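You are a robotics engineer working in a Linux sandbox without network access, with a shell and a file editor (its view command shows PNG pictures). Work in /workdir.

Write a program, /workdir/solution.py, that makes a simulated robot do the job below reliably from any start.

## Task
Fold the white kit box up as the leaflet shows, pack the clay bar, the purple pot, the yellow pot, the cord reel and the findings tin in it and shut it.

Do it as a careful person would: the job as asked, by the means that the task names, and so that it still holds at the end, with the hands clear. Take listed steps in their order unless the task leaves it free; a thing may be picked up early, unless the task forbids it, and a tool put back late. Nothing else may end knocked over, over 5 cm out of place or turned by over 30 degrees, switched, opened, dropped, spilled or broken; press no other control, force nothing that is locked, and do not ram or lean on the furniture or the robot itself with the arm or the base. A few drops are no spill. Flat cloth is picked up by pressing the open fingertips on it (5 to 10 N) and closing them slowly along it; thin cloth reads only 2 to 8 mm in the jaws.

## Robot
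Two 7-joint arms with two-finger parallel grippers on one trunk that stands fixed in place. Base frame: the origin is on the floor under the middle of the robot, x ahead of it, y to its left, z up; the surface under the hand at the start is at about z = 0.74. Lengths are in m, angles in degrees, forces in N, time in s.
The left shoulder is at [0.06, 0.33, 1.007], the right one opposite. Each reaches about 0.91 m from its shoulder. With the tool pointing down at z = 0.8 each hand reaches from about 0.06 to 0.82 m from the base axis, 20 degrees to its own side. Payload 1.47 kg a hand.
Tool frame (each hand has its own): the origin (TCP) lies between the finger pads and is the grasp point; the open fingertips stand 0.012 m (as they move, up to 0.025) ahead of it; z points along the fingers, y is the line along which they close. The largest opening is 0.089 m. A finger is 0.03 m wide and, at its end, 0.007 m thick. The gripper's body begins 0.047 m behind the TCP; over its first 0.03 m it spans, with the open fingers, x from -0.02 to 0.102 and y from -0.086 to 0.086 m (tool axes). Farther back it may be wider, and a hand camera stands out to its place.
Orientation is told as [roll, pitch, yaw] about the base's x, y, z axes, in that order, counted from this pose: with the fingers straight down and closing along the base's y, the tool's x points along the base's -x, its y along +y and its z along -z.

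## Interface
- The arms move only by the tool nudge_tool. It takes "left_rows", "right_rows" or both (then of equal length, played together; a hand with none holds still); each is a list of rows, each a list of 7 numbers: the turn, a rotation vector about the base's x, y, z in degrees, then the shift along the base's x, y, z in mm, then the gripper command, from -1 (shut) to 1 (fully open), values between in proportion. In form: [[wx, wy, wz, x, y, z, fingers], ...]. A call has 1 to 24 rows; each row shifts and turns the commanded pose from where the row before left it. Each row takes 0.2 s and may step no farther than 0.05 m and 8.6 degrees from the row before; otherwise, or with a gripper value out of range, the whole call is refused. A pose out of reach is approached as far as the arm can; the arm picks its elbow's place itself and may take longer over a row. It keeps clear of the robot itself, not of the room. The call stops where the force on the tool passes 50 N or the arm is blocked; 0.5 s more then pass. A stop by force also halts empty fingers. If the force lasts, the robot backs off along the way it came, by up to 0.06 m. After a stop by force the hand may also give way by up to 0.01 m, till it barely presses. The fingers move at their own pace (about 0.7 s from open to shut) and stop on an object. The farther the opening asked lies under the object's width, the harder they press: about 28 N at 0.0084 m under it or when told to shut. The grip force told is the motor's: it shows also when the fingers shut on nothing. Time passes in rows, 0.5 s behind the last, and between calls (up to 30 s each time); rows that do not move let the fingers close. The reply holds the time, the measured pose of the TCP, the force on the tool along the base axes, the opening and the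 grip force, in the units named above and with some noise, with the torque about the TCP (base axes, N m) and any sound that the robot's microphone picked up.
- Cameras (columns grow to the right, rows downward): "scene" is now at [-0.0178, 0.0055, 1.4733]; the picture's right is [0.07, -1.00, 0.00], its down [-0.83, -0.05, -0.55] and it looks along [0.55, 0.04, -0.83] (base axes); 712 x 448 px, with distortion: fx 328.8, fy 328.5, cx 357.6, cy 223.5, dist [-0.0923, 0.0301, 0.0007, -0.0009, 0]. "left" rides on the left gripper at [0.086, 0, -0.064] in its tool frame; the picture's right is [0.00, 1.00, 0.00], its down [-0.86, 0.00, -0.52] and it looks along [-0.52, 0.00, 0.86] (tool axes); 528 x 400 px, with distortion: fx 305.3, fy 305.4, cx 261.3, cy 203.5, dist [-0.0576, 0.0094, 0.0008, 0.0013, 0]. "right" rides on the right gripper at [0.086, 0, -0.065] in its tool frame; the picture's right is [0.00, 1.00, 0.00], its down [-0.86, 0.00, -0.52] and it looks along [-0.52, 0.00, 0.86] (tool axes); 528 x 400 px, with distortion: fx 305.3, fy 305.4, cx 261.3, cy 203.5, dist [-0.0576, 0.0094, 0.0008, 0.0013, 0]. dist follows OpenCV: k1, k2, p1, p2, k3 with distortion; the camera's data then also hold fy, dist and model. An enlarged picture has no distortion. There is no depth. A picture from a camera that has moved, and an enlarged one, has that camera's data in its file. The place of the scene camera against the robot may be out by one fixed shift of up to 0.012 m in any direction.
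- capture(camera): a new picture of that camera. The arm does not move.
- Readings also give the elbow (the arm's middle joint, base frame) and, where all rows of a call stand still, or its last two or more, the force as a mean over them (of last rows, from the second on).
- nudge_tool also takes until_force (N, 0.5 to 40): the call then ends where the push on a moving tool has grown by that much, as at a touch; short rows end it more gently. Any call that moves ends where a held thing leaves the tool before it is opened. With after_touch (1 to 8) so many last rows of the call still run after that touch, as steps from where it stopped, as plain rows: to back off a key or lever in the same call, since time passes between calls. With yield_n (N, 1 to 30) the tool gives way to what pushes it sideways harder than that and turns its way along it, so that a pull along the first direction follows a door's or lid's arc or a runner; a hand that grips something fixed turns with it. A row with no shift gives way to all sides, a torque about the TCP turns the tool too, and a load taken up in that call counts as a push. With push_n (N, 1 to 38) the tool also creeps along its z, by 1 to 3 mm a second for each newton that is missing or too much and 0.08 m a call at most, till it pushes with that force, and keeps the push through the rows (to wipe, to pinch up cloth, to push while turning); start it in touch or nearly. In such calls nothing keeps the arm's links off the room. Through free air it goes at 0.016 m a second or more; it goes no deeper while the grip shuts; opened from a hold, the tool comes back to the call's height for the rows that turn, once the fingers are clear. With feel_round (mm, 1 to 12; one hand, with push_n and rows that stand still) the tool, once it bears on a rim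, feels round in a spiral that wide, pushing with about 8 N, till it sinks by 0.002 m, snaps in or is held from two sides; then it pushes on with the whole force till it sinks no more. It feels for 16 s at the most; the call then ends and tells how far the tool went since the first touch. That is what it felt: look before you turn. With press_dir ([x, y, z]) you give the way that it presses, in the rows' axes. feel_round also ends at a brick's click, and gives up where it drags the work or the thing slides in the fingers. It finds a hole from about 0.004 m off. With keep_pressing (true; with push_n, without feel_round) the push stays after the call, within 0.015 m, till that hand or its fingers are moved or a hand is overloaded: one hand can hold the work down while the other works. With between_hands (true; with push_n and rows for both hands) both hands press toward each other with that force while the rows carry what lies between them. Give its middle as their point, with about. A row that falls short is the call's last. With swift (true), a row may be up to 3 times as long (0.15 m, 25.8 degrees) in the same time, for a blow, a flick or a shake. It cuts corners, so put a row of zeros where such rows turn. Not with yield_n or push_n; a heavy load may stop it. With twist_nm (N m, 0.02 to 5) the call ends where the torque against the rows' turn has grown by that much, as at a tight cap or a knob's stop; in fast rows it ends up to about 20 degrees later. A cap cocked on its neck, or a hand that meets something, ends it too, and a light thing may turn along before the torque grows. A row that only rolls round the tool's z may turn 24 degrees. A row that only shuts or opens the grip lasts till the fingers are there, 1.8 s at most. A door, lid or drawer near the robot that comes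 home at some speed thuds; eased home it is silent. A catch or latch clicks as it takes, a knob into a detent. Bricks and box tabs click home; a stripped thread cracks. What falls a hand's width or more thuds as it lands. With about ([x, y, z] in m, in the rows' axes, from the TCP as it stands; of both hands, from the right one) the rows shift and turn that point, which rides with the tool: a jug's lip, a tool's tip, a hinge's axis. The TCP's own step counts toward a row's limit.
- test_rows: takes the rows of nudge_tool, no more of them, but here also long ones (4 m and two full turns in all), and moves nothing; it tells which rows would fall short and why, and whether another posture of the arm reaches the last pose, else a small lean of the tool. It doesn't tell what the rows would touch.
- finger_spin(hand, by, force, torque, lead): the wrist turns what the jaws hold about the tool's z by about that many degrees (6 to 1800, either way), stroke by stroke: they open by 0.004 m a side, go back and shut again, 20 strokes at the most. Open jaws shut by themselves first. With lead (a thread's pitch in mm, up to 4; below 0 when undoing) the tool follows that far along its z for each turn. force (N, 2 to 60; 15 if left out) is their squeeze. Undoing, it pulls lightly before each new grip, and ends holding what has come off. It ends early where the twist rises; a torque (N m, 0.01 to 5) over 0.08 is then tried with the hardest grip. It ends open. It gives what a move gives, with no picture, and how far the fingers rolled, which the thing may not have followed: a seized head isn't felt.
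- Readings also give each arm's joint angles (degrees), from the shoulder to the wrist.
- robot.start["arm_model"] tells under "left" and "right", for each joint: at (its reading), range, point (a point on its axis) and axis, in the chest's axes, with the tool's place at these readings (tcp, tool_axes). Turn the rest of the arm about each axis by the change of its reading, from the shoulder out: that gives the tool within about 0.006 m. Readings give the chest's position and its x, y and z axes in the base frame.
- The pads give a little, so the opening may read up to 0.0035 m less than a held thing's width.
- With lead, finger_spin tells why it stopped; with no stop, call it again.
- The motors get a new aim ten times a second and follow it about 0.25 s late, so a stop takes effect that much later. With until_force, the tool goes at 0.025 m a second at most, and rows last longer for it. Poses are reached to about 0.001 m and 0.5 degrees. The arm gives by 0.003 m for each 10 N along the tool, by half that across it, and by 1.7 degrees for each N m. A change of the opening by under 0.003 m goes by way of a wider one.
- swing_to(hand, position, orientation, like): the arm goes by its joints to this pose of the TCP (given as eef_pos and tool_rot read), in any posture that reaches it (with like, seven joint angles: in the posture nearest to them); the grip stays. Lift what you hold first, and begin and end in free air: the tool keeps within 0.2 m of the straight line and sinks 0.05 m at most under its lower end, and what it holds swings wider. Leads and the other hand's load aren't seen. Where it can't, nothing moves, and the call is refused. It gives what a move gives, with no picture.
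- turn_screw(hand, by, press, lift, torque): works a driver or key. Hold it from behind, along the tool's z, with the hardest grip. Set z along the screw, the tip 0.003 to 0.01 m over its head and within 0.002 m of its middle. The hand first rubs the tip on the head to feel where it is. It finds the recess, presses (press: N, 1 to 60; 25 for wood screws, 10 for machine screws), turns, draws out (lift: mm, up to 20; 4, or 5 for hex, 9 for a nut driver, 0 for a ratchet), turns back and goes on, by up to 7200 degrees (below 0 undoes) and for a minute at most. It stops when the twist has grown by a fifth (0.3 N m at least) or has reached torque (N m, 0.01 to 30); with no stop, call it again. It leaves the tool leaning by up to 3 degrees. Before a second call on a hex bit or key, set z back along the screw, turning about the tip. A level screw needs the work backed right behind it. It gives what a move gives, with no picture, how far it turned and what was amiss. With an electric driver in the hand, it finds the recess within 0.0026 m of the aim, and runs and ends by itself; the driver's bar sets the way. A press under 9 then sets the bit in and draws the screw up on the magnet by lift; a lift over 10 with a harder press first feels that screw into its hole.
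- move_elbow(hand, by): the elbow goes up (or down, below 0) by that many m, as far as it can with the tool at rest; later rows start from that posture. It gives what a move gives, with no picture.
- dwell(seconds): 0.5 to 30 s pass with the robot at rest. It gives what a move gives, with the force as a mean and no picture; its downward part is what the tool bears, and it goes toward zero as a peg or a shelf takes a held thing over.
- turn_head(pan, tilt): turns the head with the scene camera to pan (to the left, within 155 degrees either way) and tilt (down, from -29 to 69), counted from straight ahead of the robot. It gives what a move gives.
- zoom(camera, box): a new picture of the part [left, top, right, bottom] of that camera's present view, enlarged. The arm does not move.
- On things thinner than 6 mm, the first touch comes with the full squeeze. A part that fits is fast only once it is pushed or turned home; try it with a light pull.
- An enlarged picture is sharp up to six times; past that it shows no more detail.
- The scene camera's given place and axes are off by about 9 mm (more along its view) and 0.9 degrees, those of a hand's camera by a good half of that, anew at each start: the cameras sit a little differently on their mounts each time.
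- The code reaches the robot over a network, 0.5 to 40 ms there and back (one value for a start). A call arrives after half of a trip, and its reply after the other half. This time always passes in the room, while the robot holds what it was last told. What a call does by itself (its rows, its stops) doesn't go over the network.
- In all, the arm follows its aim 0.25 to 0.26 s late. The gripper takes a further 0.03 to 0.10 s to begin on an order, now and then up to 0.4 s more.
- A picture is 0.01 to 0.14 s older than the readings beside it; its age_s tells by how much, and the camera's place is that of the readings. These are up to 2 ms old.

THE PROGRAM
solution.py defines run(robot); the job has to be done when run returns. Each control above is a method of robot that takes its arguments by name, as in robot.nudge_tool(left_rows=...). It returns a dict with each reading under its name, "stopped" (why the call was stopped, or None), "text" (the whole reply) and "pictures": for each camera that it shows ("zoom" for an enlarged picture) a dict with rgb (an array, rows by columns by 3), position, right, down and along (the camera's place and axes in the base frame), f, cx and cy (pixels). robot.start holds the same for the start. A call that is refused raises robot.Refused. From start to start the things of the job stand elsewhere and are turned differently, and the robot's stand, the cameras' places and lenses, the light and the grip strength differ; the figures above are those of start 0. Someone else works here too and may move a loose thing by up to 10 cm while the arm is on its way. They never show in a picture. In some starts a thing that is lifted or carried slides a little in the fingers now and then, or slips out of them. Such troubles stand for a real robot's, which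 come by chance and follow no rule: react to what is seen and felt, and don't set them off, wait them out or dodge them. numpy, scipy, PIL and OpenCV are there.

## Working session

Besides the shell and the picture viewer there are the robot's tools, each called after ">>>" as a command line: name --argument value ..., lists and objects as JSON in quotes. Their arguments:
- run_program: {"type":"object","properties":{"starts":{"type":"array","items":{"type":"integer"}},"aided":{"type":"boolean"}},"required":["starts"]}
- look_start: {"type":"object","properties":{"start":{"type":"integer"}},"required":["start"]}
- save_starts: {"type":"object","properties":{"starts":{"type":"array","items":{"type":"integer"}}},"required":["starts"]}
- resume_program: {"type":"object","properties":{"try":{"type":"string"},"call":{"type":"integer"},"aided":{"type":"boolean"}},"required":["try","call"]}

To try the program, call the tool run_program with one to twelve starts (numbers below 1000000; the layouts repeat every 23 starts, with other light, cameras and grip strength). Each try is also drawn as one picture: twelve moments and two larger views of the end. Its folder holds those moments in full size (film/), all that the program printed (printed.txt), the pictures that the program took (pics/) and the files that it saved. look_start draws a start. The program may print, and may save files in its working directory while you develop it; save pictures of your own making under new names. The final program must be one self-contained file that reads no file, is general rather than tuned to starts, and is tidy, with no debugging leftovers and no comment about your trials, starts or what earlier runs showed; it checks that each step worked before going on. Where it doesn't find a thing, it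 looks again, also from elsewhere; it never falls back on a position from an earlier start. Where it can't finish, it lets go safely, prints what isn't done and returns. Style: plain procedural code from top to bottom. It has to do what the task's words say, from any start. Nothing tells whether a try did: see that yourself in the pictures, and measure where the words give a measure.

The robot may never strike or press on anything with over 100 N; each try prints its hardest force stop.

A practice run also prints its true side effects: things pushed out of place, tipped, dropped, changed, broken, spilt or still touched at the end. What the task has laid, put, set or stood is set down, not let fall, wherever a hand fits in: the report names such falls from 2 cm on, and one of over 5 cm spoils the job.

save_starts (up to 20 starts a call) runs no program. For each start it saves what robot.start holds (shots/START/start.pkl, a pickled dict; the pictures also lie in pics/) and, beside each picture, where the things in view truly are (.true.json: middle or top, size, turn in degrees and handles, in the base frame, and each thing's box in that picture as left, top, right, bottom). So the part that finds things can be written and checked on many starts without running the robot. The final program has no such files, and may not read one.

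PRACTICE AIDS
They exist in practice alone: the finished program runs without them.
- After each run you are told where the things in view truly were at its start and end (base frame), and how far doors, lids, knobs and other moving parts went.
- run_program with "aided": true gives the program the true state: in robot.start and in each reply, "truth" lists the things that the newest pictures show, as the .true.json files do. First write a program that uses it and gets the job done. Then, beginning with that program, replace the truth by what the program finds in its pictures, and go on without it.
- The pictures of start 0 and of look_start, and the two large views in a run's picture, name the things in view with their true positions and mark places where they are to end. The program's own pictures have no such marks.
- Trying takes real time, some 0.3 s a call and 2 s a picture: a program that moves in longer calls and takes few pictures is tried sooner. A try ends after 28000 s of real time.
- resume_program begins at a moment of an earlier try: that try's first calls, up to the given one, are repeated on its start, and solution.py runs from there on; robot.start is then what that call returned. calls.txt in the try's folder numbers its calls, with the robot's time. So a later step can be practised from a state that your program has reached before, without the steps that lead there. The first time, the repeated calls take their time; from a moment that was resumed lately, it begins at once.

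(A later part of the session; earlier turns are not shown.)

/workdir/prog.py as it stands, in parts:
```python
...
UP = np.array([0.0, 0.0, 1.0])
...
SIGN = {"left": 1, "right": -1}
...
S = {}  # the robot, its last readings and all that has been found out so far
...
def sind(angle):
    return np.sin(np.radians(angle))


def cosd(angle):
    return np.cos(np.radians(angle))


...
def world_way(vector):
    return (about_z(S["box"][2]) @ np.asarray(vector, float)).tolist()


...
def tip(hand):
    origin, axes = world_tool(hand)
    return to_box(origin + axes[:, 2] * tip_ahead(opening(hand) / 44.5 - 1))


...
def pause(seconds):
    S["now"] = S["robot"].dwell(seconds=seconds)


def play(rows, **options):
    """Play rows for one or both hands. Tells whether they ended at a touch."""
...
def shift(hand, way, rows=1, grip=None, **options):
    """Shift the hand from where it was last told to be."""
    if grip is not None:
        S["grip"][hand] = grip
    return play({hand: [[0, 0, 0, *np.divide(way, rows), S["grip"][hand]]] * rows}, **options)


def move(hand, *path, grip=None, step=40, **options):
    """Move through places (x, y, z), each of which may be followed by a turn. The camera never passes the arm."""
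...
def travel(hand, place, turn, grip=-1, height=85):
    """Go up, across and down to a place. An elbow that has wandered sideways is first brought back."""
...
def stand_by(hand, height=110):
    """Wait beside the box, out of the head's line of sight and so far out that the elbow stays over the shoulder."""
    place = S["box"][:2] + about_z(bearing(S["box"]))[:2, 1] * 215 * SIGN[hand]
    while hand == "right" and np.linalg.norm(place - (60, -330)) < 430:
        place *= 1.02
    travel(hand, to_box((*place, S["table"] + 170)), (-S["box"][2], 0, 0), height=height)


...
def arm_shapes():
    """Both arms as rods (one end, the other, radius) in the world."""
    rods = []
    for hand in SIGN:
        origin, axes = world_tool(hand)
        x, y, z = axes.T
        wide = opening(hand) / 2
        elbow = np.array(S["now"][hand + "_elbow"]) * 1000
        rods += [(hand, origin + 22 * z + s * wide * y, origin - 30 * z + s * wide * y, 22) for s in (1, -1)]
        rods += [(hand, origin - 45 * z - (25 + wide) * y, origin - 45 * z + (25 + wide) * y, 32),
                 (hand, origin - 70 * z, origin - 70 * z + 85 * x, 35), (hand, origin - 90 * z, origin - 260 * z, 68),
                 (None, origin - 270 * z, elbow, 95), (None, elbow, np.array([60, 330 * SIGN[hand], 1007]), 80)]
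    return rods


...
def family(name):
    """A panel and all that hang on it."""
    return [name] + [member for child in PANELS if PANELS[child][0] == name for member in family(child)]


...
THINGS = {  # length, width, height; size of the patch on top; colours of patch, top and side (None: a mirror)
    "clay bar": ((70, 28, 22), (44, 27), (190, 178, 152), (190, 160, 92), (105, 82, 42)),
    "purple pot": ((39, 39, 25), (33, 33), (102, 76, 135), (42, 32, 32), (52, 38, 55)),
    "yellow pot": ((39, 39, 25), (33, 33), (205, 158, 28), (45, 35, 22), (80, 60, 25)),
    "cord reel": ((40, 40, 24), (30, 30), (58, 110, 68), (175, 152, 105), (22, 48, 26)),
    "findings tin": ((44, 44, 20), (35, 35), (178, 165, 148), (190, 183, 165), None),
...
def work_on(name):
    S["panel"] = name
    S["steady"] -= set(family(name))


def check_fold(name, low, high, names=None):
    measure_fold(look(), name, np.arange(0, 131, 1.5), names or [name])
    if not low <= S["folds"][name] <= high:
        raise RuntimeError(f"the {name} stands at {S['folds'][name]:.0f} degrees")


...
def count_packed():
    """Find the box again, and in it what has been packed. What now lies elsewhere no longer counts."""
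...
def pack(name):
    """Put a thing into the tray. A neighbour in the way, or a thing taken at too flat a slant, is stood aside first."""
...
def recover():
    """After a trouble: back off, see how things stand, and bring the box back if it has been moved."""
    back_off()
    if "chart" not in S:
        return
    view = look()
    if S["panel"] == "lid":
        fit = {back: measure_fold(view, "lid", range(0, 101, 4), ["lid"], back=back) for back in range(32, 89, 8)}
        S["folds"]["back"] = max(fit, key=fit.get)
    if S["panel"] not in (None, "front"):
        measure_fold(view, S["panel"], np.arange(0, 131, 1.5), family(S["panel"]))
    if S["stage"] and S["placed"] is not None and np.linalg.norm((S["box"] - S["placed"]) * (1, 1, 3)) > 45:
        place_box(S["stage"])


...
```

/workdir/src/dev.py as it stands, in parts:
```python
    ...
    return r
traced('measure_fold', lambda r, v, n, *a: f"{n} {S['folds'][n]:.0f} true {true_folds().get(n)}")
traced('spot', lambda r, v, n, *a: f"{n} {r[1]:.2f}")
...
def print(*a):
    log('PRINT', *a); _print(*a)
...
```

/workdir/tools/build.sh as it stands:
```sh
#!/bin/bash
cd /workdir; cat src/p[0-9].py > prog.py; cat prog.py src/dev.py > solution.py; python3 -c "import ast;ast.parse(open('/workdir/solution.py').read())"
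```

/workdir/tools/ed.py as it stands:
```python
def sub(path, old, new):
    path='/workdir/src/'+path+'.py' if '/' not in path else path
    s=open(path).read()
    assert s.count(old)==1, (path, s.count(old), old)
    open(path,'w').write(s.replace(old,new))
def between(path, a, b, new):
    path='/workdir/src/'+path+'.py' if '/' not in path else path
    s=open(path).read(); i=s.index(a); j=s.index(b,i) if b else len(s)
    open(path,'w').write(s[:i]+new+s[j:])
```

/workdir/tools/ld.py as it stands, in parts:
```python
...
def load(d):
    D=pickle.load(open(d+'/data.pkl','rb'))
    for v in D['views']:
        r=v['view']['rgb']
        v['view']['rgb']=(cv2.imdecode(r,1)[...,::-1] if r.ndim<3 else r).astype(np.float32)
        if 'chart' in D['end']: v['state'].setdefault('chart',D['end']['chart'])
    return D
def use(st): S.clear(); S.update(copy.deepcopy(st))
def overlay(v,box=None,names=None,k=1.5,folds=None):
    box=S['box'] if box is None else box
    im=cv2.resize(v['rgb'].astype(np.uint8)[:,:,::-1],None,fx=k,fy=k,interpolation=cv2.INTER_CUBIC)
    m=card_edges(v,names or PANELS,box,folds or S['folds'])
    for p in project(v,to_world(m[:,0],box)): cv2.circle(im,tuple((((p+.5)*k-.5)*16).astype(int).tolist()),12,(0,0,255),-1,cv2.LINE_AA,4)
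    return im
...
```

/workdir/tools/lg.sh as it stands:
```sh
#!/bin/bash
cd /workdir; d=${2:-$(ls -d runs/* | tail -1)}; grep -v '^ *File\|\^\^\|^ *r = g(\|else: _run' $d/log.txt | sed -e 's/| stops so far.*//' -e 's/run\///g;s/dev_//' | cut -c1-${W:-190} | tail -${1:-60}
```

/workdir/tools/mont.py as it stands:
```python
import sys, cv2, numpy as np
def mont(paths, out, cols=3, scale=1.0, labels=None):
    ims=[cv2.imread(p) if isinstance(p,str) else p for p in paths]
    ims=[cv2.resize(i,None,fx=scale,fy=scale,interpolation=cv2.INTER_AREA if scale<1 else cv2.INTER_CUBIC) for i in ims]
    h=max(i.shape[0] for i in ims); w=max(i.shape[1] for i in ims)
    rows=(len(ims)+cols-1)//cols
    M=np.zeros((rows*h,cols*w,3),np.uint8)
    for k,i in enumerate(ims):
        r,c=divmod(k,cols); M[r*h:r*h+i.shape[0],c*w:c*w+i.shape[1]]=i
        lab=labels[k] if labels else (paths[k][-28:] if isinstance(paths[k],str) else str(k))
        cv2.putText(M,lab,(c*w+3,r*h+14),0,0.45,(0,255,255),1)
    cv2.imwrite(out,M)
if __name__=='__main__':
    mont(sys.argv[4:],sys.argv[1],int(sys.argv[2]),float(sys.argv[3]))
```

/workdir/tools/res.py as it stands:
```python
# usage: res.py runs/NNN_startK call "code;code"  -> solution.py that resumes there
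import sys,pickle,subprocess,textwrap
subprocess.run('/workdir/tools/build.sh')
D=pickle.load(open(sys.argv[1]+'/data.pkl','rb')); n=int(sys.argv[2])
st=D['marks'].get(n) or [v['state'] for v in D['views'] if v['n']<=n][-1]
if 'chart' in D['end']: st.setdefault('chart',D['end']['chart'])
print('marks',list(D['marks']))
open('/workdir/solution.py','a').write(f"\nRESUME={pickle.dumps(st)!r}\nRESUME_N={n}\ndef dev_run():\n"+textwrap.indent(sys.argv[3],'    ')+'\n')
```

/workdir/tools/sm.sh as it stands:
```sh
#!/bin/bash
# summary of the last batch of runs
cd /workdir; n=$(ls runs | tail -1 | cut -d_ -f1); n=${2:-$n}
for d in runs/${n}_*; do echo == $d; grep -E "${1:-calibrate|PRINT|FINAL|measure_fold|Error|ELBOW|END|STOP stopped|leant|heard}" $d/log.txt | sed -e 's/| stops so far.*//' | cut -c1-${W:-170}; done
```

```bash
cd /workdir; tools/sm.sh '>>|PRINT|FINAL|Error|END|measure_fold|best_pose|plan_grip|unseen|ELBOW|STOP stopped|heard'
```

```text
== runs/072_start1
>> place_box lid at call 212
 best_pose [458.7 18.9 1.6] -> [398.7 18.9 5.6]
>> crease_flap at call 227
 measure_fold flap 70 true None
>> crease_wing right at call 246
 measure_fold right wing 96 true None
>> crease_wing left at call 265
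 measure_fold left wing 94 true 94.9
>> raise_lid at call 284
 measure_fold back 42 true None
>> pack clay bar at call 300
 plan_grip clay bar gap33 ('right', np.float64(328.0479041785296), 0, 28)
 plan_grip clay bar gap33 ('right', np.float64(328.0479041785296), 0, 28)
>> pack purple pot at call 320
 plan_grip purple pot gap23 ('right', 0, 24, 39)
 plan_grip purple pot gap23 ('right', 0, 24, 39)
>> pack yellow pot at call 340
 plan_grip yellow pot gap56 ('right', 0, 24, 39)
 plan_grip yellow pot gap56 ('right', 0, 24, 39)
 see_thing clay bar unseen
 see_thing clay bar unseen
 see_thing clay bar unseen
>> pack cord reel at call 363
 see_thing clay bar unseen
 see_thing clay bar unseen
 see_thing clay bar unseen
 plan_grip cord reel gap23 ('right', 72, 0, 40)
 plan_grip cord reel gap23 ('right', 72, 0, 40)
 see_thing clay bar unseen
 see_thing clay bar unseen
 see_thing clay bar unseen
>> pack findings tin at call 389
 see_thing clay bar unseen
 see_thing clay bar unseen
 see_thing clay bar unseen
 plan_grip findings tin gap23 ('right', 36, 0, 44)
 plan_grip findings tin gap23 ('right', 36, 0, 44)
 see_thing clay bar unseen
 see_thing clay bar unseen
 see_thing clay bar unseen
>> shut_lid at call 414
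 see_thing clay bar unseen
 see_thing clay bar unseen
 see_thing clay bar unseen
 measure_fold lid 34 true 46.2
PRINT Trouble in shut_lid: the lid stands at 34 degrees
 measure_fold lid 96 true 46.2
 measure_fold lid 96 true 46.2
 measure_fold lid 80 true 46.2
 measure_fold lid 72 true 46.2
 measure_fold lid 86 true 46.2
 measure_fold lid 60 true 46.2
 measure_fold lid 44 true 46.2
 measure_fold lid 40 true 46.2
 measure_fold lid 65 true 46.2
 measure_fold lid 34 true 46.3
PRINT Trouble in shut_lid: the lid stands at 34 degrees
 measure_fold lid 90 true 46.3
 measure_fold lid 96 true 46.3
 measure_fold lid 80 true 46.3
 measure_fold lid 72 true 46.3
 measure_fold lid 86 true 46.3
 measure_fold lid 60 true 46.3
 measure_fold lid 44 true 46.3
 measure_fold lid 40 true 46.3
 measure_fold lid 54 true 46.3
482 [1033] shut_lid/swing_lid/move: R[28.2 0.2 145.9] f[0. 0.3 -0.5] LID58 LW92 off[-2 0 -1 0] STOP stopped in row 18 (right hand): the force on the tool passed its limit
PRINT Trouble in shut_lid: stopped in row 18 (right hand): the force on the tool passed its limit at 54 N (the readings are from after the stop); the commanded pose is no
485 [1042] stand_by/travel/move: L[-18.4 144.3 168.2] f[-0. 1.3 -0.8] BW65 STOP stopped in row 20 (left hand): the force on the tool passed its limit at 63 N (the reading
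PRINT Trouble in shut_lid: stopped in row 20 (left hand): the force on the tool passed its limit at 63 N (the readings are from after the stop) (hand on the other arm); t
488 [1048] stand_by/travel/move: L[-12.8 153.7 171.2] f[0.2 1.3 -1.4] LID54 BW62 STOP stopped in row 6 (right hand): the force on the tool passed its limit at 59 N (the r
PRINT Trouble in shut_lid: stopped in row 6 (right hand): the force on the tool passed its limit at 59 N (the readings are from after the stop) (hand on the other arm); t
END real 1199 elbow -340.8
FINAL LS89 RS89 RB88 LF90 LB88 RF90 WT86 IW94 FW89 LW92 RW89 BW62 LID54 FL75
```

```bash
cd /workdir && awk '/>> shut_lid/,0' runs/072_start1/log.txt | sed -e 's/| stops so far.*//' -e 's/run\///g' | grep -v "spot\|see_thing\|measure_fold" | cut -c1-200 | head -34; awk '/>> crease_flap/,/>> pack clay/' runs/072_start1/log.txt | sed -e 's/| stops so far.*//' -e 's/run\///g' | grep  "FL[0-9]\|BW[0-9]" | cut -c1-200
```

```text
>> shut_lid at call 414
 fit_box 0.74 err[-1.4 0.3 -0.2]
419 [828] swing_lid/travel/move: L[-110.6 -1.5 110.1] f[0.2 -0.9 -0.5] 
420 [829] swing_lid/travel/move: L[-109.2 -2.8 37.2] f[0.4 -0.7 0. ] 
421 [832] shut_lid/swing_lid/shift: L[-89.2 -0.8 38.1] f[-1. -0.4 -0.6] off[5 0 -1 0] STOP touch
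422 [833] swing_lid/travel/move: R[37.6 -259.3 200.3] f[0.1 0.6 -0.3] 
423 [834] shut_lid/swing_lid/travel: R[37.7 -259. 200.3] f[-0.2 -0.8 0.3] 
424 [838] swing_lid/travel/move: R[261.1 -1.3 91. ] f[0.1 0.4 0.7] FL83 
425 [843] shut_lid/swing_lid/move: R[89.6 0.6 170. ] f[1. -1.1 0.3] WT87 FL75 IW92 LID7 off[3 0 -1 0] 
426 [848] shut_lid/swing_lid/move: R[-12.1 0.9 86.9] f[0.3 -0.7 1.9] LID72 
427 [848] shut_lid/swing_lid/shift: L[-100.5 -0.7 37.5] f[0.1 0.9 -0.4] 
428 [851] shut_lid/swing_lid/move: R[46.7 -2.2 68. ] f[-0.5 0.1 1.5] LID74 BW88 RB90 
429 [853] shut_lid/swing_lid/move: L[-87.5 0.5 64.2] f[0. -0.6 0.5] 
430 [854] shut_lid/swing_lid/shift: L[-76.8 0.3 63.6] f[-2. -1.9 0. ] FL94 
431 [855] attempt/shut_lid/swing_lid: L[-77.9 -0.2 57.7] f[0.4 0.5 -0.4] R[48.4 -2.1 65.7] f[2.4 -3. 6.1] FL90 LID77 
432 [857] shut_lid/swing_lid/shift: L[-104.6 -0.9 67.4] f[-0.2 -0.5 0.2] (r[1 -2 7]) 
433 [860] attempt/shut_lid/shift: R[48.8 -1.4 65.3] f[-0.8 -4. 12.7] BW86 
434 [861] stand_by/travel/move: L[-105.4 -0.7 110.9] f[-0.6 -0.3 0.8] (r[1 -4 12]) 
435 [862] shut_lid/stand_by/travel: L[-105.4 -0.8 110.7] f[-0.7 0.2 0.9] (r[0 -3 14]) 
436 [867] stand_by/travel/move: L[26.2 212.5 169.7] f[-0.7 0.4 -0.1] (r[0 -1 13]) 
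437 [868] stand_by/travel/move: L[26. 212.4 169.9] f[-0.2 0.3 0.3] (r[0 -2 13]) 
438 [894] attempt/shut_lid/pause: R[48.9 0.7 65.3] f[0.7 -1.2 12.6] 
439 [895] attempt/shut_lid/shift: R[46.1 -0.4 72.3] f[0.3 -0.5 1.3] LID69 BW88 FL75 
440 [896] attempt/shut_lid/shift: R[66. -1.2 192.4] f[0.8 -0.6 0.3] LID46 RB87 BW50 
441 [900] stand_by/travel/move: R[39.1 -258.2 169. ] f[0.5 0.4 -0.2] 
442 [904] attempt/shut_lid/pause: R[39.1 -258.1 169.1] f[-0.3 -1.1 1.1] 
 fit_box 0.81 err[-1.9 -0.3 0.2]
PRINT Trouble in shut_lid: the lid stands at 34 degrees
444 [907] recover/back_off/shift: R[41.1 -259.1 169.1] f[0.6 0. 0.2] off[2 0 0 0] 
445 [909] recover/back_off/shift: L[23.4 211.2 169.8] f[-0.7 -0.5 0.2] 
446 [911] stand_by/travel/move: L[23.6 213.6 169.8] f[-0.1 -0.1 0.3] 
447 [912] stand_by/travel/move: R[42.9 -258.5 170.4] f[0.5 0.3 0.3] 
 fit_box 0.82 err[-1.8 -0.3 0.1]
449 [923] swing_lid/travel/move: L[-109.6 -0.7 111. ] f[0.8 0.7 -0.2] 
235 [476] <genexpr>/lift_edge/shift: L[311.5 30.9 4.8] f[12.8 3.8 0.5] (r[-9 -4 25]) FL2 off[-2 -4 1 0] 
237 [478] start_crease/<genexpr>/lift_edge: L[302.6 32.6 25.3] f[10.5 5.1 2.8] (r[-9 -3 26]) FL34 off[-3 -6 2 0] 
238 [479] start_crease/<genexpr>/lift_edge: L[286.4 30.7 39.1] f[7.4 5.6 7.4] (r[-9 -4 25]) FL64 
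239 [481] <genexpr>/lift_edge/move: L[318. 20. 47.5] f[-0.8 0.3 0.6] (r[-10 -3 25]) FL29 
240 [485] crease_flap/push_over/move: L[262.6 25.1 16.5] f[2.9 -0.8 2.6] (r[-9 -3 24]) FL128 off[-2 -8 2 0] 
242 [493] crease_flap/push_over/move: L[312.1 25.8 67.9] f[-0.7 -0.3 -0.3] (r[-9 -2 24]) FL75 
296 [616] attempt/raise_lid/shift: (l[-4 7 26]) R[102.4 -81.9 206.5] f[-0.3 0.1 -0.8] w31 BW36 
```

View /workdir/runs/072_start1/film.png

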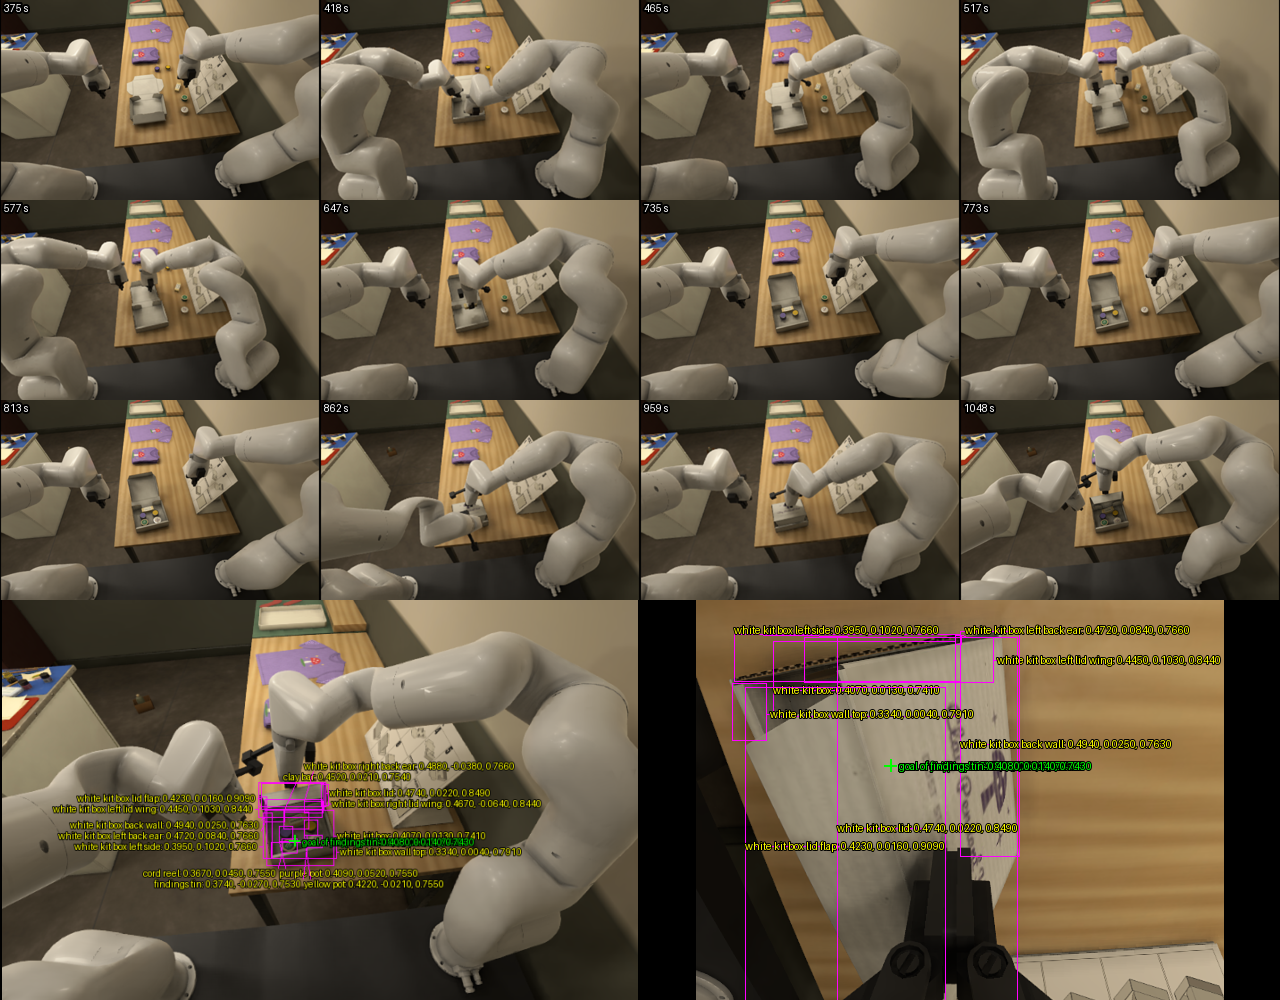

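```bash
cd /workdir && awk '/>> shut_lid/,0' runs/072_start1/log.txt | sed -e 's/| stops so far.*//' -e 's/run\///g' | grep -v "spot\|see_thing\|measure_fold" | cut -c1-220 | tail -n +35; grep -n "clay bar" runs/072_start1/log.txt | sed -n '14,40p' | cut -c1-100; ls runs/072_start1/pics | tail -12
```

```text
450 [924] swing_lid/travel/move: L[-107.1 0.7 37.4] f[-0. -1. 0.2] 
451 [926] shut_lid/swing_lid/shift: L[-90.7 -0.1 38.7] f[0.6 -0.1 0.1] STOP touch
452 [931] swing_lid/travel/move: R[277.8 0.7 65.3] f[0.7 -0.4 -0.3] 
453 [936] shut_lid/swing_lid/move: R[107.5 -0.7 166.6] f[0.1 0.1 -0.5] 
454 [937] shut_lid/swing_lid/move: R[90.5 -0.2 168.5] f[0.2 0.1 -0.6] LID48 
455 [942] shut_lid/swing_lid/move: R[-11. -0.2 87.1] f[0. 0.3 0.4] LID75 
456 [943] shut_lid/swing_lid/shift: L[-102.4 0. 37.8] f[-0.4 0.3 -0.6] 
457 [945] shut_lid/swing_lid/move: R[45.3 -0.5 68.4] f[-0.3 0.3 1.8] LID78 BW86 RB89 
458 [947] shut_lid/swing_lid/move: L[-86.8 -0.7 64.5] f[-0.2 -0.3 0.7] 
459 [948] shut_lid/swing_lid/shift: L[-76. -1. 64.2] f[-1.3 -0.6 -0.3] FL93 
460 [950] attempt/shut_lid/swing_lid: L[-78.5 -0.4 58.1] f[-1.7 -0.4 0.8] R[45.5 -0.4 66.7] f[-0.9 -1.7 9.8] FL90 
461 [951] shut_lid/swing_lid/shift: L[-103.4 -0.7 68.1] f[0.2 -0. -0.3] (r[-1 -1 9]) 
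462 [954] attempt/shut_lid/shift: R[46.4 0.1 66. ] f[-2.3 -0.9 14.3] 
463 [959] stand_by/travel/move: L[17.8 205. 167.2] f[-0.4 -0.9 0.5] (r[-1 -1 13]) 
464 [960] stand_by/travel/move: L[23.1 214.7 169.9] f[0.3 0.5 0.2] (r[-1 -1 13]) 
465 [986] attempt/shut_lid/pause: R[47.4 0.8 66.2] f[-0.7 -0.5 12. ] 
466 [987] attempt/shut_lid/shift: R[45.2 -0.5 73.9] f[0.8 0.1 0.8] LID69 FL75 
467 [988] attempt/shut_lid/shift: R[64.7 -0.6 193.7] f[0.3 0.4 -0.1] LID46 RB87 BW50 
468 [990] shut_lid/stand_by/travel: R[64.7 -0.4 193.7] f[0.1 0.2 0.5] 
469 [994] stand_by/travel/move: R[41.3 -258.5 168.9] f[-0.7 0.3 -0.2] 
470 [997] attempt/shut_lid/pause: 
 fit_box 0.82 err[-1.9 -0.5 -0.4]
PRINT Trouble in shut_lid: the lid stands at 34 degrees
472 [1000] recover/back_off/shift: R[43.8 -257.8 168.9] f[0.5 -0.4 -0.7] 
473 [1002] recover/back_off/shift: L[21.5 214.9 169.7] f[-0.2 -1. -0.1] 
474 [1004] stand_by/travel/move: L[21.3 213.9 169.7] f[1. -0. 0.3] 
475 [1006] stand_by/travel/move: R[44.9 -257.9 171.2] f[-0.2 0.4 0. ] 
 fit_box 0.82 err[-1.9 -0.4 -0.4]
477 [1016] swing_lid/travel/move: L[-109.7 0.1 110.7] f[-0.7 0.8 -0.4] 
478 [1017] swing_lid/travel/move: L[-106.9 -0.1 37.9] f[0. 0.3 -1. ] 
479 [1020] shut_lid/swing_lid/shift: L[-90.7 1.2 38.1] f[-0.1 0.3 -0.4] off[4 0 -1 0] STOP touch
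480 [1024] swing_lid/travel/move: R[253.7 0.3 99.8] f[-0.2 -0.3 -0.2] 
481 [1029] shut_lid/swing_lid/move: R[89.4 -1.3 169.5] f[-0.3 0.4 0. ] LID48 
482 [1033] shut_lid/swing_lid/move: R[28.2 0.2 145.9] f[0. 0.3 -0.5] LID58 LW92 off[-2 0 -1 0] STOP stopped in row 18 (right hand): the force on the tool passed its limit at 54 N (the readings are from after the stop); t
PRINT Trouble in shut_lid: stopped in row 18 (right hand): the force on the tool passed its limit at 54 N (the readings are from after the stop); the commanded pose is now the measured one
483 [1035] recover/back_off/shift: L[-94.9 0.9 149.5] f[0.5 0.2 0.6] BW70 
484 [1037] recover/back_off/shift: R[28.5 0.4 149.5] f[0.2 -0.1 0.7] 
485 [1042] stand_by/travel/move: L[-18.4 144.3 168.2] f[-0. 1.3 -0.8] BW65 STOP stopped in row 20 (left hand): the force on the tool passed its limit at 63 N (the readings are from after the stop) (hand on the other arm)
PRINT Trouble in shut_lid: stopped in row 20 (left hand): the force on the tool passed its limit at 63 N (the readings are from after the stop) (hand on the other arm); the commanded pose is now the measured one
486 [1044] recover/back_off/shift: L[-18.7 142.9 168.5] f[-0. -1. 0.3] 
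487 [1046] recover/back_off/shift: R[41.4 1.8 156.7] f[-0. -0.1 -0.2] 
488 [1048] stand_by/travel/move: L[-12.8 153.7 171.2] f[0.2 1.3 -1.4] LID54 BW62 STOP stopped in row 6 (right hand): the force on the tool passed its limit at 59 N (the readings are from after the stop) (hand on the othe
PRINT Trouble in shut_lid: stopped in row 6 (right hand): the force on the tool passed its limit at 59 N (the readings are from after the stop) (hand on the other arm); the commanded pose is now the measured one
GAVE UP shut the lid
END real 1199 elbow -340.8
FINAL LS89 RS89 RB88 LF90 LB88 RF90 WT86 IW94 FW89 LW92 RW89 BW62 LID54 FL75
138: spot clay bar 0.75
139: see_thing clay bar err[-0.8 0. 0.2]
142: spot clay bar 0.75
143: spot clay bar 0.76
144: see_thing clay bar err[-0.8 0. 0.2]
170: spot clay bar 0.64
171: spot clay bar 0.63
172: see_thing clay bar err[0. -0. -3.]
178: spot clay bar 0.64
179: spot clay bar 0.63
180: see_thing clay bar err[0. 0. -3.]
209: spot clay bar 0.00
210: see_thing clay bar unseen
211: spot clay bar 0.49
212: see_thing clay bar unseen
213: spot clay bar 0.48
214: see_thing clay bar unseen
215: spot clay bar 0.40
224: spot clay bar 0.00
225: see_thing clay bar unseen
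226: spot clay bar 0.49
227: see_thing clay bar unseen
228: spot clay bar 0.48
229: see_thing clay bar unseen
230: spot clay bar 0.41
262: spot clay bar 0.00
263: see_thing clay bar unseen
468_zoom.json
468_zoom.png
469_scene.json
469_scene.png
495_zoom.json
495_zoom.png
501_zoom.json
501_zoom.png
525_zoom.json
525_zoom.png
530_zoom.json
530_zoom.png
```

```bash
cd /workdir && cat > /tmp/t.py <<'EOF'
exec(open('/workdir/tools/ld.py').read())
D=load('runs/072_start1')
vs=[v for v in D['views'] if v['view']['camera']=='scene']
print([v['n'] for v in vs])
a=[v for v in vs if v['n']==415][0]; b=[v for v in vs if v['n']>=443][0]
use(b['state']); S['folds'].update(back=50,lid=46,flap=75)
cv2.imwrite('view/a.png',np.vstack([cv2.resize(a['view']['rgb'][...,::-1],None,fx=1.5,fy=1.5),overlay(b['view'],names=family('back'))]))
EOF
python3 /tmp/t.py
```

```text
[212, 213, 214, 215, 216, 217, 219, 227, 231, 246, 250, 265, 269, 284, 288, 300, 301, 302, 320, 321, 322, 340, 341, 342, 360, 361, 362, 363, 364, 365, 366, 367, 368, 386, 387, 388, 389, 390, 391, 392, 393, 394, 411, 412, 413, 414, 415, 416, 417, 418, 443, 448, 471, 476][ WARN:0@3.288] global loadsave.cpp:1063 imwrite_ Unsupported depth image for selected encoder is fallbacked to CV_8U.
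```

View /workdir/view/a.png

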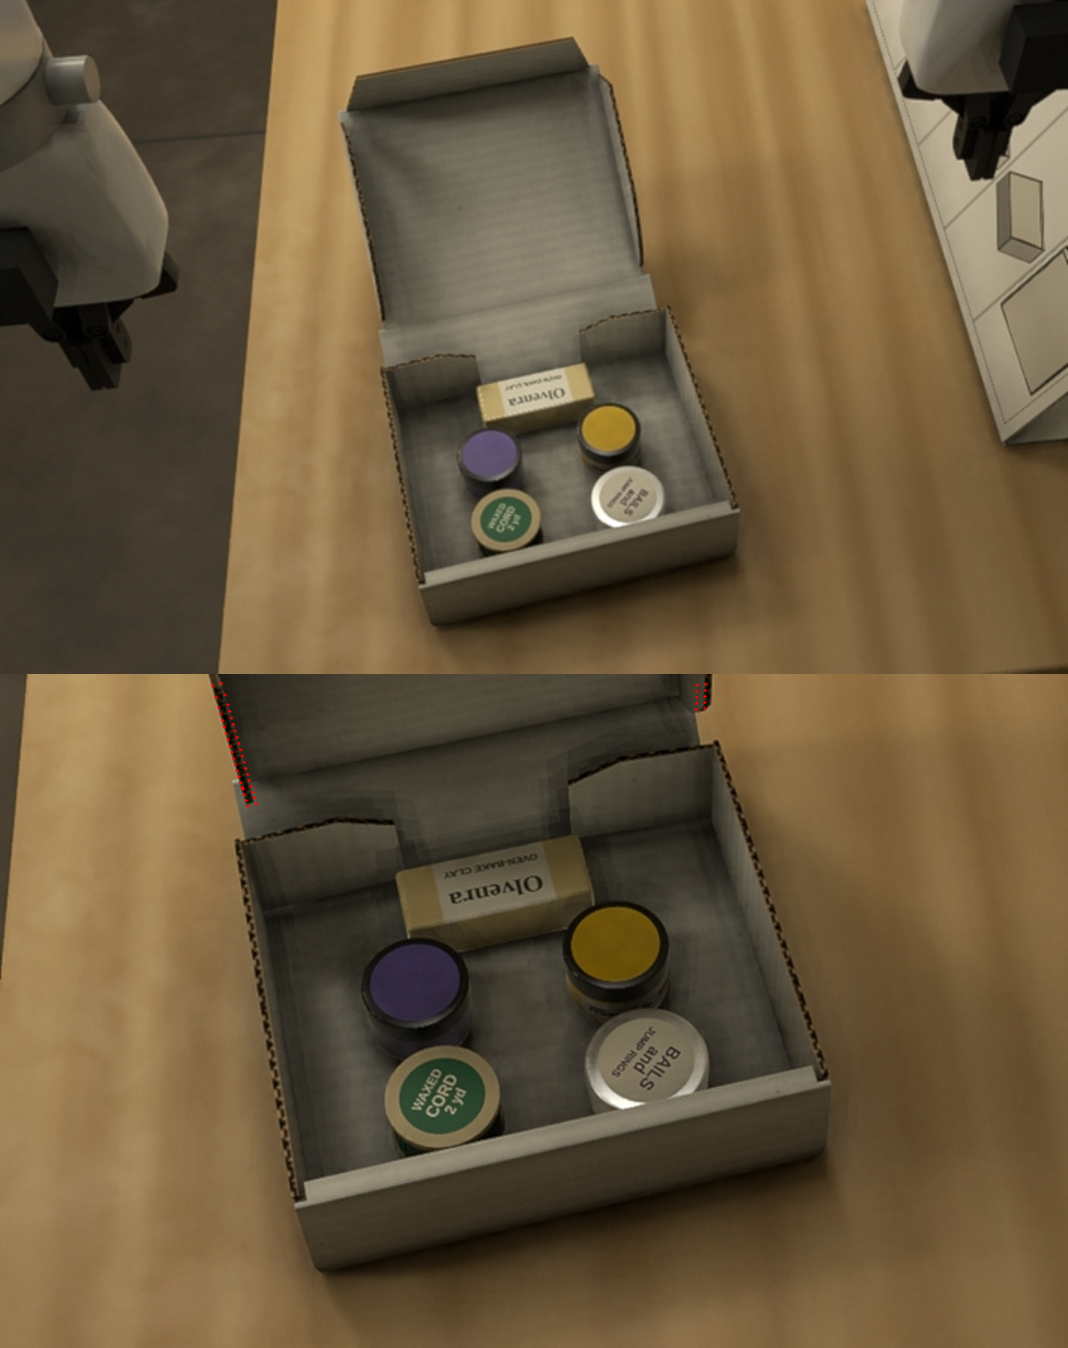

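```bash
cd /workdir && cat > src/p8.py <<'EOF'


# ---------------------------------------------------------------- shutting the lid

def swing_lid():
    """With one hand against the front wall, swing the lid over with the other until its flap hangs over that wall."""
    travel("left", (-108, 0, 38), (180, -25, 15), height=110)
    move("left", (-90, 0, 38), step=5)
    S["box"] = S["box"] + (*world_way((tip("left")[0] + 92.7, 0, 0))[:2], 0)
    start = min(S["folds"]["back"], 45) - 5
    behind = [(89.6 + 191 * cosd(a), 0, 191 * sind(a) - 22) for a in np.linspace(start, 90, 7)]
    travel("right", np.add(behind[0], (18, 0, 0)), (90, 0, -10), height=210)
    over = []
    for a in range(100, 161, 10):
        reach = np.interp(a, (130, 160), (120, 100))
        over.append((76.6 + reach * cosd(a) + 1.5 * sind(a) + np.interp(a, (100, 120), (11, 6)), 0,
                     50.7 + reach * sind(a) - 1.5 * cosd(a)))
    S["folds"].update(back=50, lid=45)
    move("right", *behind, step=12)
    if move("right", *over, step=10, until_force=15):
        raise RuntimeError("the lid is caught on a wall")
    shift("left", (-12, 0, 0))
    move("right", (5, 0, 84), (46, 0, 69), step=8)


def tuck_flap(depth):
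    """Bend the flap in behind the front wall and lower the lid. Tells whether the lid then went down."""
    move("left", (-105, 0, 64), (-86, 0, 64), step=8)
    shift("left", (depth, 0, 0), 5)
    play({"left": [[0, 0, 0, -0.7, 0, -1.6, -1]] * 4, "right": [[0, 0, 0, -0.2, 0, -1.7, -1]] * 4})
    shift("left", (-28, 0, 10), 2)
    shift("right", (0, 0, 0), 12, push_n=14, press_dir=-UP)
    if tip("right")[2] < 61:
        return True
    shift("right", (0, 0, 8), 3)
    move("right", (46, 0, 70), step=8)
    return False


def shut_lid():
    """Swing the lid over unless it is nearly shut, and press it home until its creases have set."""
    if S["panel"] != "lid":
        count_packed()
        for name in set(THINGS) - set(S["packed"]):
            pack(name)
    work_on("lid")
    if S["folds"]["lid"] < 70:
        swing_lid()
        if not any(tuck_flap(depth) for depth in (13, 16, 19)):
            raise RuntimeError("the flap does not go in")
        S["folds"].update(back=88, lid=92)
        stand_by("left")
    else:
        travel("right", (30, 0, 75), (90, 0, -10), height=110)
        shift("right", (0, 0, 0), 12, push_n=14, press_dir=-UP)
    pause(25)
    shift("right", (0, 0, 15), 3)
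    shift("right", (20, 0, 120), 6)
    stand_by("right")
    pause(3)
    check_fold("lid", 89, 100)
EOF
cat > /tmp/e1.py <<'EOF'
exec(open('/workdir/tools/ed.py').read())
between('p9','''    if S["panel"] == "lid":''','''    if S["panel"] not in''','')
sub('p9','''not in (None, "front")''','''not in (None, "front", "lid")''')
sub('p9','''    for hand in SIGN:
        if "chart" in S:''','''    for hand in ("right", "left"):
        if "chart" in S:''')
EOF
python3 /tmp/e1.py; python3 tools/res.py runs/072_start1 414 "once(shut_lid)
pause(20)
log(true_folds())"
```

```text
marks [212, 227, 246, 265, 284, 300, 320, 340, 363, 389, 414]
```

>>> resume_program --try "072_start1" --call 414 --aided true

```text
start 1: the program ran to its end; ended at 922 s after 30 calls; force stops 0; side effects: none; picture: runs/073_start1/film.png
truly, at the start (base frame, m): white kit box middle [0.452, 0.022, 0.741], turned -93.0 degrees; clay bar middle [0.616, -0.189, 0.751], turned 156.0 degrees; white kit box inside top [0.453, 0.022, 0.743], turned -93.0 degrees; purple pot middle [0.814, -0.069, 0.752], turned 102.0 degrees; yellow pot middle [0.819, -0.151, 0.752], turned -52.0 degrees; cord reel middle [0.519, -0.214, 0.752], turned 44.0 degrees; findings tin middle [0.431, -0.196, 0.75], turned 174.0 degrees; white kit box left side middle [0.457, 0.136, 0.741], turned to 0.0 degrees (shut 90.0, open 0.0); white kit box left front ear middle [0.355, 0.141, 0.741], turned to -0.0 degrees (shut 90.0, open 0.0); white kit box left back ear middle [0.558, 0.13, 0.741], turned to 0.0 degrees (shut 90.0, open 0.0); white kit box front wall middle [0.35, 0.027, 0.741], turned to -0.0 degrees (shut 90.0, open 0.0); white kit box back wall middle [0.553, 0.017, 0.741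], turned to -0.0 degrees (shut 90.0, open 0.0); white kit box wall top middle [0.323, 0.029, 0.741], turned to -0.0 degrees (shut 90.0, open 0.0); white kit box inner wall middle [0.295, 0.03, 0.741], turned to 0.0 degrees (shut 90.0, open 0.0); white kit box right side middle [0.446, -0.091, 0.741], turned to 0.0 degrees (shut 90.0, open 0.0); leaflet middle [0.61, -0.359, 0.873], turned -180.0 degrees
truly, at the end (base frame, m): white kit box middle [0.412, 0.014, 0.741], turned -82.0 degrees; clay bar middle [0.46, 0.022, 0.754], turned 98.0 degrees; white kit box inside top [0.413, 0.014, 0.743], turned -82.0 degrees; purple pot middle [0.419, 0.053, 0.755], turned 102.0 degrees; yellow pot middle [0.426, -0.02, 0.755], turned -53.0 degrees; cord reel middle [0.372, 0.044, 0.755], turned -29.0 degrees; findings tin middle [0.38, -0.028, 0.753], turned 138.0 degrees; white kit box left lid wing middle [0.47, 0.107, 0.847], turned to 94.4 degrees (shut 90.0, open 0.0); white kit box right lid wing middle [0.494, -0.059, 0.847], turned to 90.3 degrees (shut 90.0, open 0.0); leaflet middle [0.61, -0.359, 0.873], turned -180.0 degrees; white kit box left side middle [0.399, 0.103, 0.766], turned to 89.0 degrees (shut 90.0, open 0.0); white kit box lid flap middle [0.464, 0.022, 0.922], turned to 64.0 degrees (shut 90.0, open 0.0); white kit box left back ear middle [0.476, 0.086, 0.766], turned to 88.1 degrees (shut 90.0, open 0.0); white kit box right side middle [0.425, -0.074, 0.766], turned to 89.0 degrees (shut 90.0, open 0.0); white kit box lid middle [0.501, 0.027, 0.849], turned to 53.8 degrees (shut 90.0, open 0.0); white kit box left front ear middle [0.33, 0.063, 0.767], turned to 89.6 degrees (shut 90.0, open 0.0)
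truly, parts that move: white kit box left side turns from 90 (shut) to 0 (open) degrees: 0 at the start, 0 to 89.2 on the way, 89 at the end; white kit box left front ear turns from 90 (shut) to 0 (open) degrees: -0 at the start, -0 to 89.6 on the way, 89.6 at the end; white kit box left back ear turns from 90 (shut) to 0 (open) degrees: 0 at the start, 0 to 89.6 on the way, 88.1 at the end; white kit box front wall turns from 90 (shut) to 0 (open) degrees: -0 at the start, -0 to 89.5 on the way, 89.4 at the end; white kit box back wall turns from 90 (shut) to 0 (open) degrees: -0 at the start, -0.1 to 89.8 on the way, 51.9 at the end; white kit box wall top turns from 90 (shut) to 0 (open) degrees: -0 at the start, -0 to 89.3 on the way, 87.1 at the end; white kit box inner wall turns from 90 (shut) to 0 (open) degrees: 0 at the start, 0 to 92 on the way, 92 at the end; white kit box right side turns from 90 (shut) to 0 (open) degrees: 0 at the start, 0 to 89.2 on the way, 89 at the end
```

```bash
cd /workdir; tools/lg.sh 60 | grep -v "spot\|see_thing"
```

```text
 fit_box 0.71 err[-1. 0.3 -0.2]
419 [824] swing_lid/travel/move: L[-108.5 -1.4 110.5] f[1. 0.3 1. ] WT87 FW89 IW92 LF90 RF90 LS89 RS89 LB88 
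420 [825] swing_lid/travel/move: L[-107.8 -2.4 37.8] f[0.3 -0. 0.5] 
421 [827] shut_lid/swing_lid/move: L[-89.6 2.1 38.8] f[-0.1 -0.2 0.2] RB87 off[3 0 0 0] 
422 [828] swing_lid/travel/move: R[34.9 -259.4 209.1] f[-0.2 0. 0.3] off[0 0 0 0] 
423 [829] shut_lid/swing_lid/travel: R[34.8 -259.3 209.3] f[-0.2 -0.3 0.1] 
424 [833] swing_lid/travel/move: R[261.5 -0.9 92. ] f[1.4 -0.1 0.9] FL78 RW90 LW95 
425 [838] shut_lid/swing_lid/move: R[88.2 -0.7 169. ] f[0.7 0.1 0.2] FL75 LID7 
426 [844] shut_lid/swing_lid/move: R[-11.4 1.1 85.9] f[-0.8 0.6 1.1] LID71 
427 [845] shut_lid/swing_lid/shift: L[-104.2 2.3 38.5] f[0.2 -0. 0.2] 
428 [847] shut_lid/swing_lid/move: R[46.9 -2.6 69.3] f[-0.4 -0.7 2.6] BW89 RB90 
429 [849] <genexpr>/tuck_flap/move: L[-88.3 0.4 63.6] f[-1.3 -0.2 0.3] FL82 LID67 
430 [851] <genexpr>/tuck_flap/shift: L[-74.1 0. 64.3] f[-1.9 -0.8 0. ] (r[2 0 3]) FL101 LID65 
431 [852] shut_lid/<genexpr>/tuck_flap: L[-76.9 -0.5 57.3] f[-1.8 0.4 -2.2] R[49.6 -2.5 68.9] f[1.1 -2.7 9.8] FL96 LID71 BW86 
432 [853] <genexpr>/tuck_flap/shift: L[-105.3 -0.4 67.9] f[-0.2 0.2 0.1] LID79 FL71 BW89 
433 [856] <genexpr>/tuck_flap/shift: R[47.8 -1.1 58.4] f[-2.6 -3.5 13.8] LID88 FL43 
434 [857] stand_by/travel/move: L[-106.8 0.5 110.5] f[-0.3 0.9 0.8] (r[-2 -3 12]) 
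435 [858] shut_lid/stand_by/travel: L[-106.6 0.6 111.2] f[0.6 0. 1.2] (r[-3 -2 13]) 
436 [863] stand_by/travel/move: L[25.9 212.8 169.9] f[1. -0.8 0.6] (r[-1 -2 12]) 
437 [864] stand_by/travel/move: L[25.5 213.1 169.4] f[0.1 0.1 -0.4] (r[-2 -2 12]) 
438 [890] once/shut_lid/pause: R[48.5 0.2 57.8] f[-0.3 -1.1 12. ] 
439 [891] once/shut_lid/shift: R[45.4 -0.9 65. ] f[0.1 -0.7 0.8] LID76 FL58 
440 [893] once/shut_lid/shift: R[65.9 -1.2 185.7] f[0.2 -0.5 0.5] LID54 BW52 RB87 
441 [897] stand_by/travel/move: R[31.3 -252.5 169.6] f[0.2 -0. -0.4] FL64 
442 [900] once/shut_lid/pause: 
 fit_box 0.84 err[-1.7 -0.1 0.4]
 measure_fold lid 34 true 53.8
TROUBLE the lid stands at 34 degrees
444 [922] pause: off[2 0 0 0] 
{'left wing': 94.4, 'right wing': 90.3, 'left side': 89.0, 'flap': 64.0, 'left back ear': 88.1, 'right side': 89.0, 'lid': 53.8, 'left front ear': 89.6}
END real 190 elbow -332.6
FINAL LS89 LW94 LB88 RW90 RS89 RB87 WT87 IW92 RF90 LF90 FW89 FL64 LID54 BW52
```

```bash
cd /workdir && cat > /tmp/e1.py <<'EOF'
exec(open('/workdir/tools/ed.py').read())
between('p8','''    move("right", (5, 0, 84), (46, 0, 69), step=8)''','''def shut_lid''','''    move("right", (5, 0, 83), (22, 0, 73.5, 90, 15, -10), step=8)


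def tuck_flap():
    """Bend the flap in behind the front wall, lower the lid with it and press the lid down."""
    move("left", (-108, 0, 63, 180, -12, 15), (-88, 0, 63), step=8)
    shift("left", (13, 0, 0), 5)
    play({"left": [[0, 0, 0, -0.5, 0, -1.3, -1]] * 5, "right": [[0, 0, 0, -0.2, 0, -2, -1]] * 5})
    shift("left", (-28, 0, 10), 2)
    shift("right", (0, 0, 0), 12, push_n=12, press_dir=-UP)
    if tip("right")[2] > 62:
        raise RuntimeError("the flap does not go in")


''')
sub('p8','''        if not any(tuck_flap(depth) for depth in (13, 16, 19)):
            raise RuntimeError("the flap does not go in")
''','''        tuck_flap()
''')
sub('dev','''f"{n} {S['folds'][n]:.0f} true''','''f"{n} {S['folds'][n]:.0f} fit{r:.2f} true''')
EOF
python3 /tmp/e1.py; python3 tools/res.py runs/072_start1 414 "once(shut_lid)
pause(20)
log(true_folds())"
```

```text
marks [212, 227, 246, 265, 284, 300, 320, 340, 363, 389, 414]
```

>>> resume_program --try "072_start1" --call 414 --aided true

```text
start 1: the program ran to its end; ended at 921 s after 29 calls; force stops 0; side effects: none; picture: runs/074_start1/film.png
truly, at the start (base frame, m): white kit box middle [0.452, 0.022, 0.741], turned -93.0 degrees; clay bar middle [0.616, -0.189, 0.751], turned 156.0 degrees; white kit box inside top [0.453, 0.022, 0.743], turned -93.0 degrees; purple pot middle [0.814, -0.069, 0.752], turned 102.0 degrees; yellow pot middle [0.819, -0.151, 0.752], turned -52.0 degrees; cord reel middle [0.519, -0.214, 0.752], turned 44.0 degrees; findings tin middle [0.431, -0.196, 0.75], turned 174.0 degrees; white kit box left side middle [0.457, 0.136, 0.741], turned to 0.0 degrees (shut 90.0, open 0.0); white kit box left front ear middle [0.355, 0.141, 0.741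], turned to -0.0 degrees (shut 90.0, open 0.0); white kit box left back ear middle [0.558, 0.13, 0.741], turned to 0.0 degrees (shut 90.0, open 0.0); white kit box front wall middle [0.35, 0.027, 0.741], turned to -0.0 degrees (shut 90.0, open 0.0); white kit box back wall middle [0.553, 0.017, 0.741], turned to -0.0 degrees (shut 90.0, open 0.0); white kit box wall top middle [0.323, 0.029, 0.741], turned to -0.0 degrees (shut 90.0, open 0.0); white kit box inner wall middle [0.295, 0.03, 0.741], turned to 0.0 degrees (shut 90.0, open 0.0); white kit box right side middle [0.446, -0.091, 0.741], turned to 0.0 degrees (shut 90.0, open 0.0); leaflet middle [0.61, -0.359, 0.873], turned -180.0 degrees
truly, at the end (base frame, m): white kit box middle [0.412, 0.013, 0.741], turned -82.0 degrees; clay bar middle [0.461, 0.021, 0.754], turned 98.0 degrees; white kit box inside top [0.413, 0.013, 0.743], turned -82.0 degrees; purple pot middle [0.418, 0.052, 0.755], turned 101.0 degrees; yellow pot middle [0.425, -0.021, 0.755], turned -53.0 degrees; cord reel middle [0.372, 0.044, 0.755], turned -29.0 degrees; findings tin middle [0.379, -0.028, 0.753], turned 138.0 degrees; leaflet middle [0.61, -0.359, 0.873], turned -180.0 degrees; white kit box left side middle [0.4, 0.101, 0.766], turned to 89.7 degrees (shut 90.0, open 0.0); white kit box left lid wing middle [0.405, 0.096, 0.768], turned to 94.4 degrees (shut 90.0, open 0.0); white kit box left back ear middle [0.476, 0.084, 0.766], turned to 89.5 degrees (shut 90.0, open 0.0); white kit box right side middle [0.424, -0.075, 0.766], turned to 89.7 degrees (shut 90.0, open 0.0); white kit box right lid wing middle [0.428, -0.07, 0.768], turned to 90.3 degrees (shut 90.0, open 0.0); white kit box right back ear middle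 [0.493, -0.038, 0.766], turned to 89.5 degrees (shut 90.0, open 0.0); white kit box lid middle [0.419, 0.014, 0.787], turned to 95.0 degrees (shut 90.0, open 0.0); white kit box wall top middle [0.339, 0.003, 0.791], turned to 86.9 degrees (shut 90.0, open 0.0)
truly, parts that move: white kit box left side turns from 90 (shut) to 0 (open) degrees: 0 at the start, 0 to 89.7 on the way, 89.7 at the end; white kit box left front ear turns from 90 (shut) to 0 (open) degrees: -0 at the start, -0 to 89.6 on the way, 89.6 at the end; white kit box left back ear turns from 90 (shut) to 0 (open) degrees: 0 at the start, 0 to 89.5 on the way, 89.5 at the end; white kit box front wall turns from 90 (shut) to 0 (open) degrees: -0 at the start, -0 to 89.4 on the way, 89.4 at the end; white kit box back wall turns from 90 (shut) to 0 (open) degrees: -0 at the start, -0 to 90.5 on the way, 87.6 at the end; white kit box wall top turns from 90 (shut) to 0 (open) degrees: -0 at the start, -0 to 87.4 on the way, 86.9 at the end; white kit box inner wall turns from 90 (shut) to 0 (open) degrees: 0 at the start, 0 to 92.2 on the way, 92.2 at the end; white kit box right side turns from 90 (shut) to 0 (open) degrees: 0 at the start, 0 to 89.7 on the way, 89.7 at the end
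```

```bash
cd /workdir; tools/lg.sh 60 | grep -v "spot\|see_thing" | tail -n +8
```

```text
425 [838] shut_lid/swing_lid/move: R[88.6 0.1 169. ] f[0.7 0.4 -0.6] FL75 LID7 
426 [844] shut_lid/swing_lid/move: R[-11.7 1.6 86.2] f[-1. -0.4 0.7] LID71 
427 [845] shut_lid/swing_lid/shift: L[-103.4 2.6 37.9] f[-0.3 0.9 -1.3] 
428 [847] shut_lid/swing_lid/move: R[22.7 -1. 74.2] f[0.7 -1.1 1.3] BW90 
429 [849] shut_lid/tuck_flap/move: L[-89.9 -0.2 62.9] f[-1.5 -0.1 0.5] FL87 LID69 
430 [850] shut_lid/tuck_flap/shift: L[-76.7 -0. 63.4] f[-2.3 -0.9 0.4] FL107 
431 [852] once/shut_lid/tuck_flap: L[-78.7 -1.3 57. ] f[-2.3 0.4 -0.5] R[22.4 -1.2 65.7] f[1.4 -0. 4.4] FL100 LID81 BW88 
432 [853] shut_lid/tuck_flap/shift: L[-107. -0.9 67.2] f[-0. 0.4 -0.2] FL94 RB89 
433 [856] shut_lid/tuck_flap/shift: R[22. -0.8 52.4] f[-3.6 -2.5 11.6] LID95 FL85 
434 [861] stand_by/travel/move: L[21. 204.5 167.5] f[-1.2 -0.2 0.7] (r[-1 -1 10]) 
435 [862] stand_by/travel/move: L[27.4 214.5 170.3] f[0.5 0.4 0.7] (r[-3 -1 11]) 
436 [888] once/shut_lid/pause: R[22.9 -0.1 52.4] f[-0.9 0.4 9.4] off[1 0 -1 0] 
437 [889] once/shut_lid/shift: R[21.9 -0.9 61.8] f[-0. 0.4 0.4] 
438 [890] once/shut_lid/shift: R[42.7 -0.5 181.9] f[0.3 0.2 0.1] 
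439 [894] stand_by/travel/move: R[28.5 -253.7 171.1] f[-0.3 0.2 -0.8] 
440 [898] once/shut_lid/pause: 
 fit_box 0.59 err[-1.6 -0.6 -0.1]
 search_box 0.28 [406.8 12.8 8.8]
 search_box 0.42 [410.8 12.8 7.8]
 fit_box 0.62 err[-1.6 -0.4 -0.1]
 measure_fold lid 76 fit0.05 true 95.0
TROUBLE the lid stands at 76 degrees
443 [921] pause: 
{'left side': 89.7, 'left wing': 94.4, 'left back ear': 89.5, 'right side': 89.7, 'right wing': 90.3, 'right back ear': 89.5, 'lid': 95.0, 'rim': 86.9}
END real 200 elbow -330.5
FINAL LS90 LW94 LB90 RW90 RS90 RB90 WT87 IW92 RF90 LF90 FW89 FL85 LID95 BW88
```

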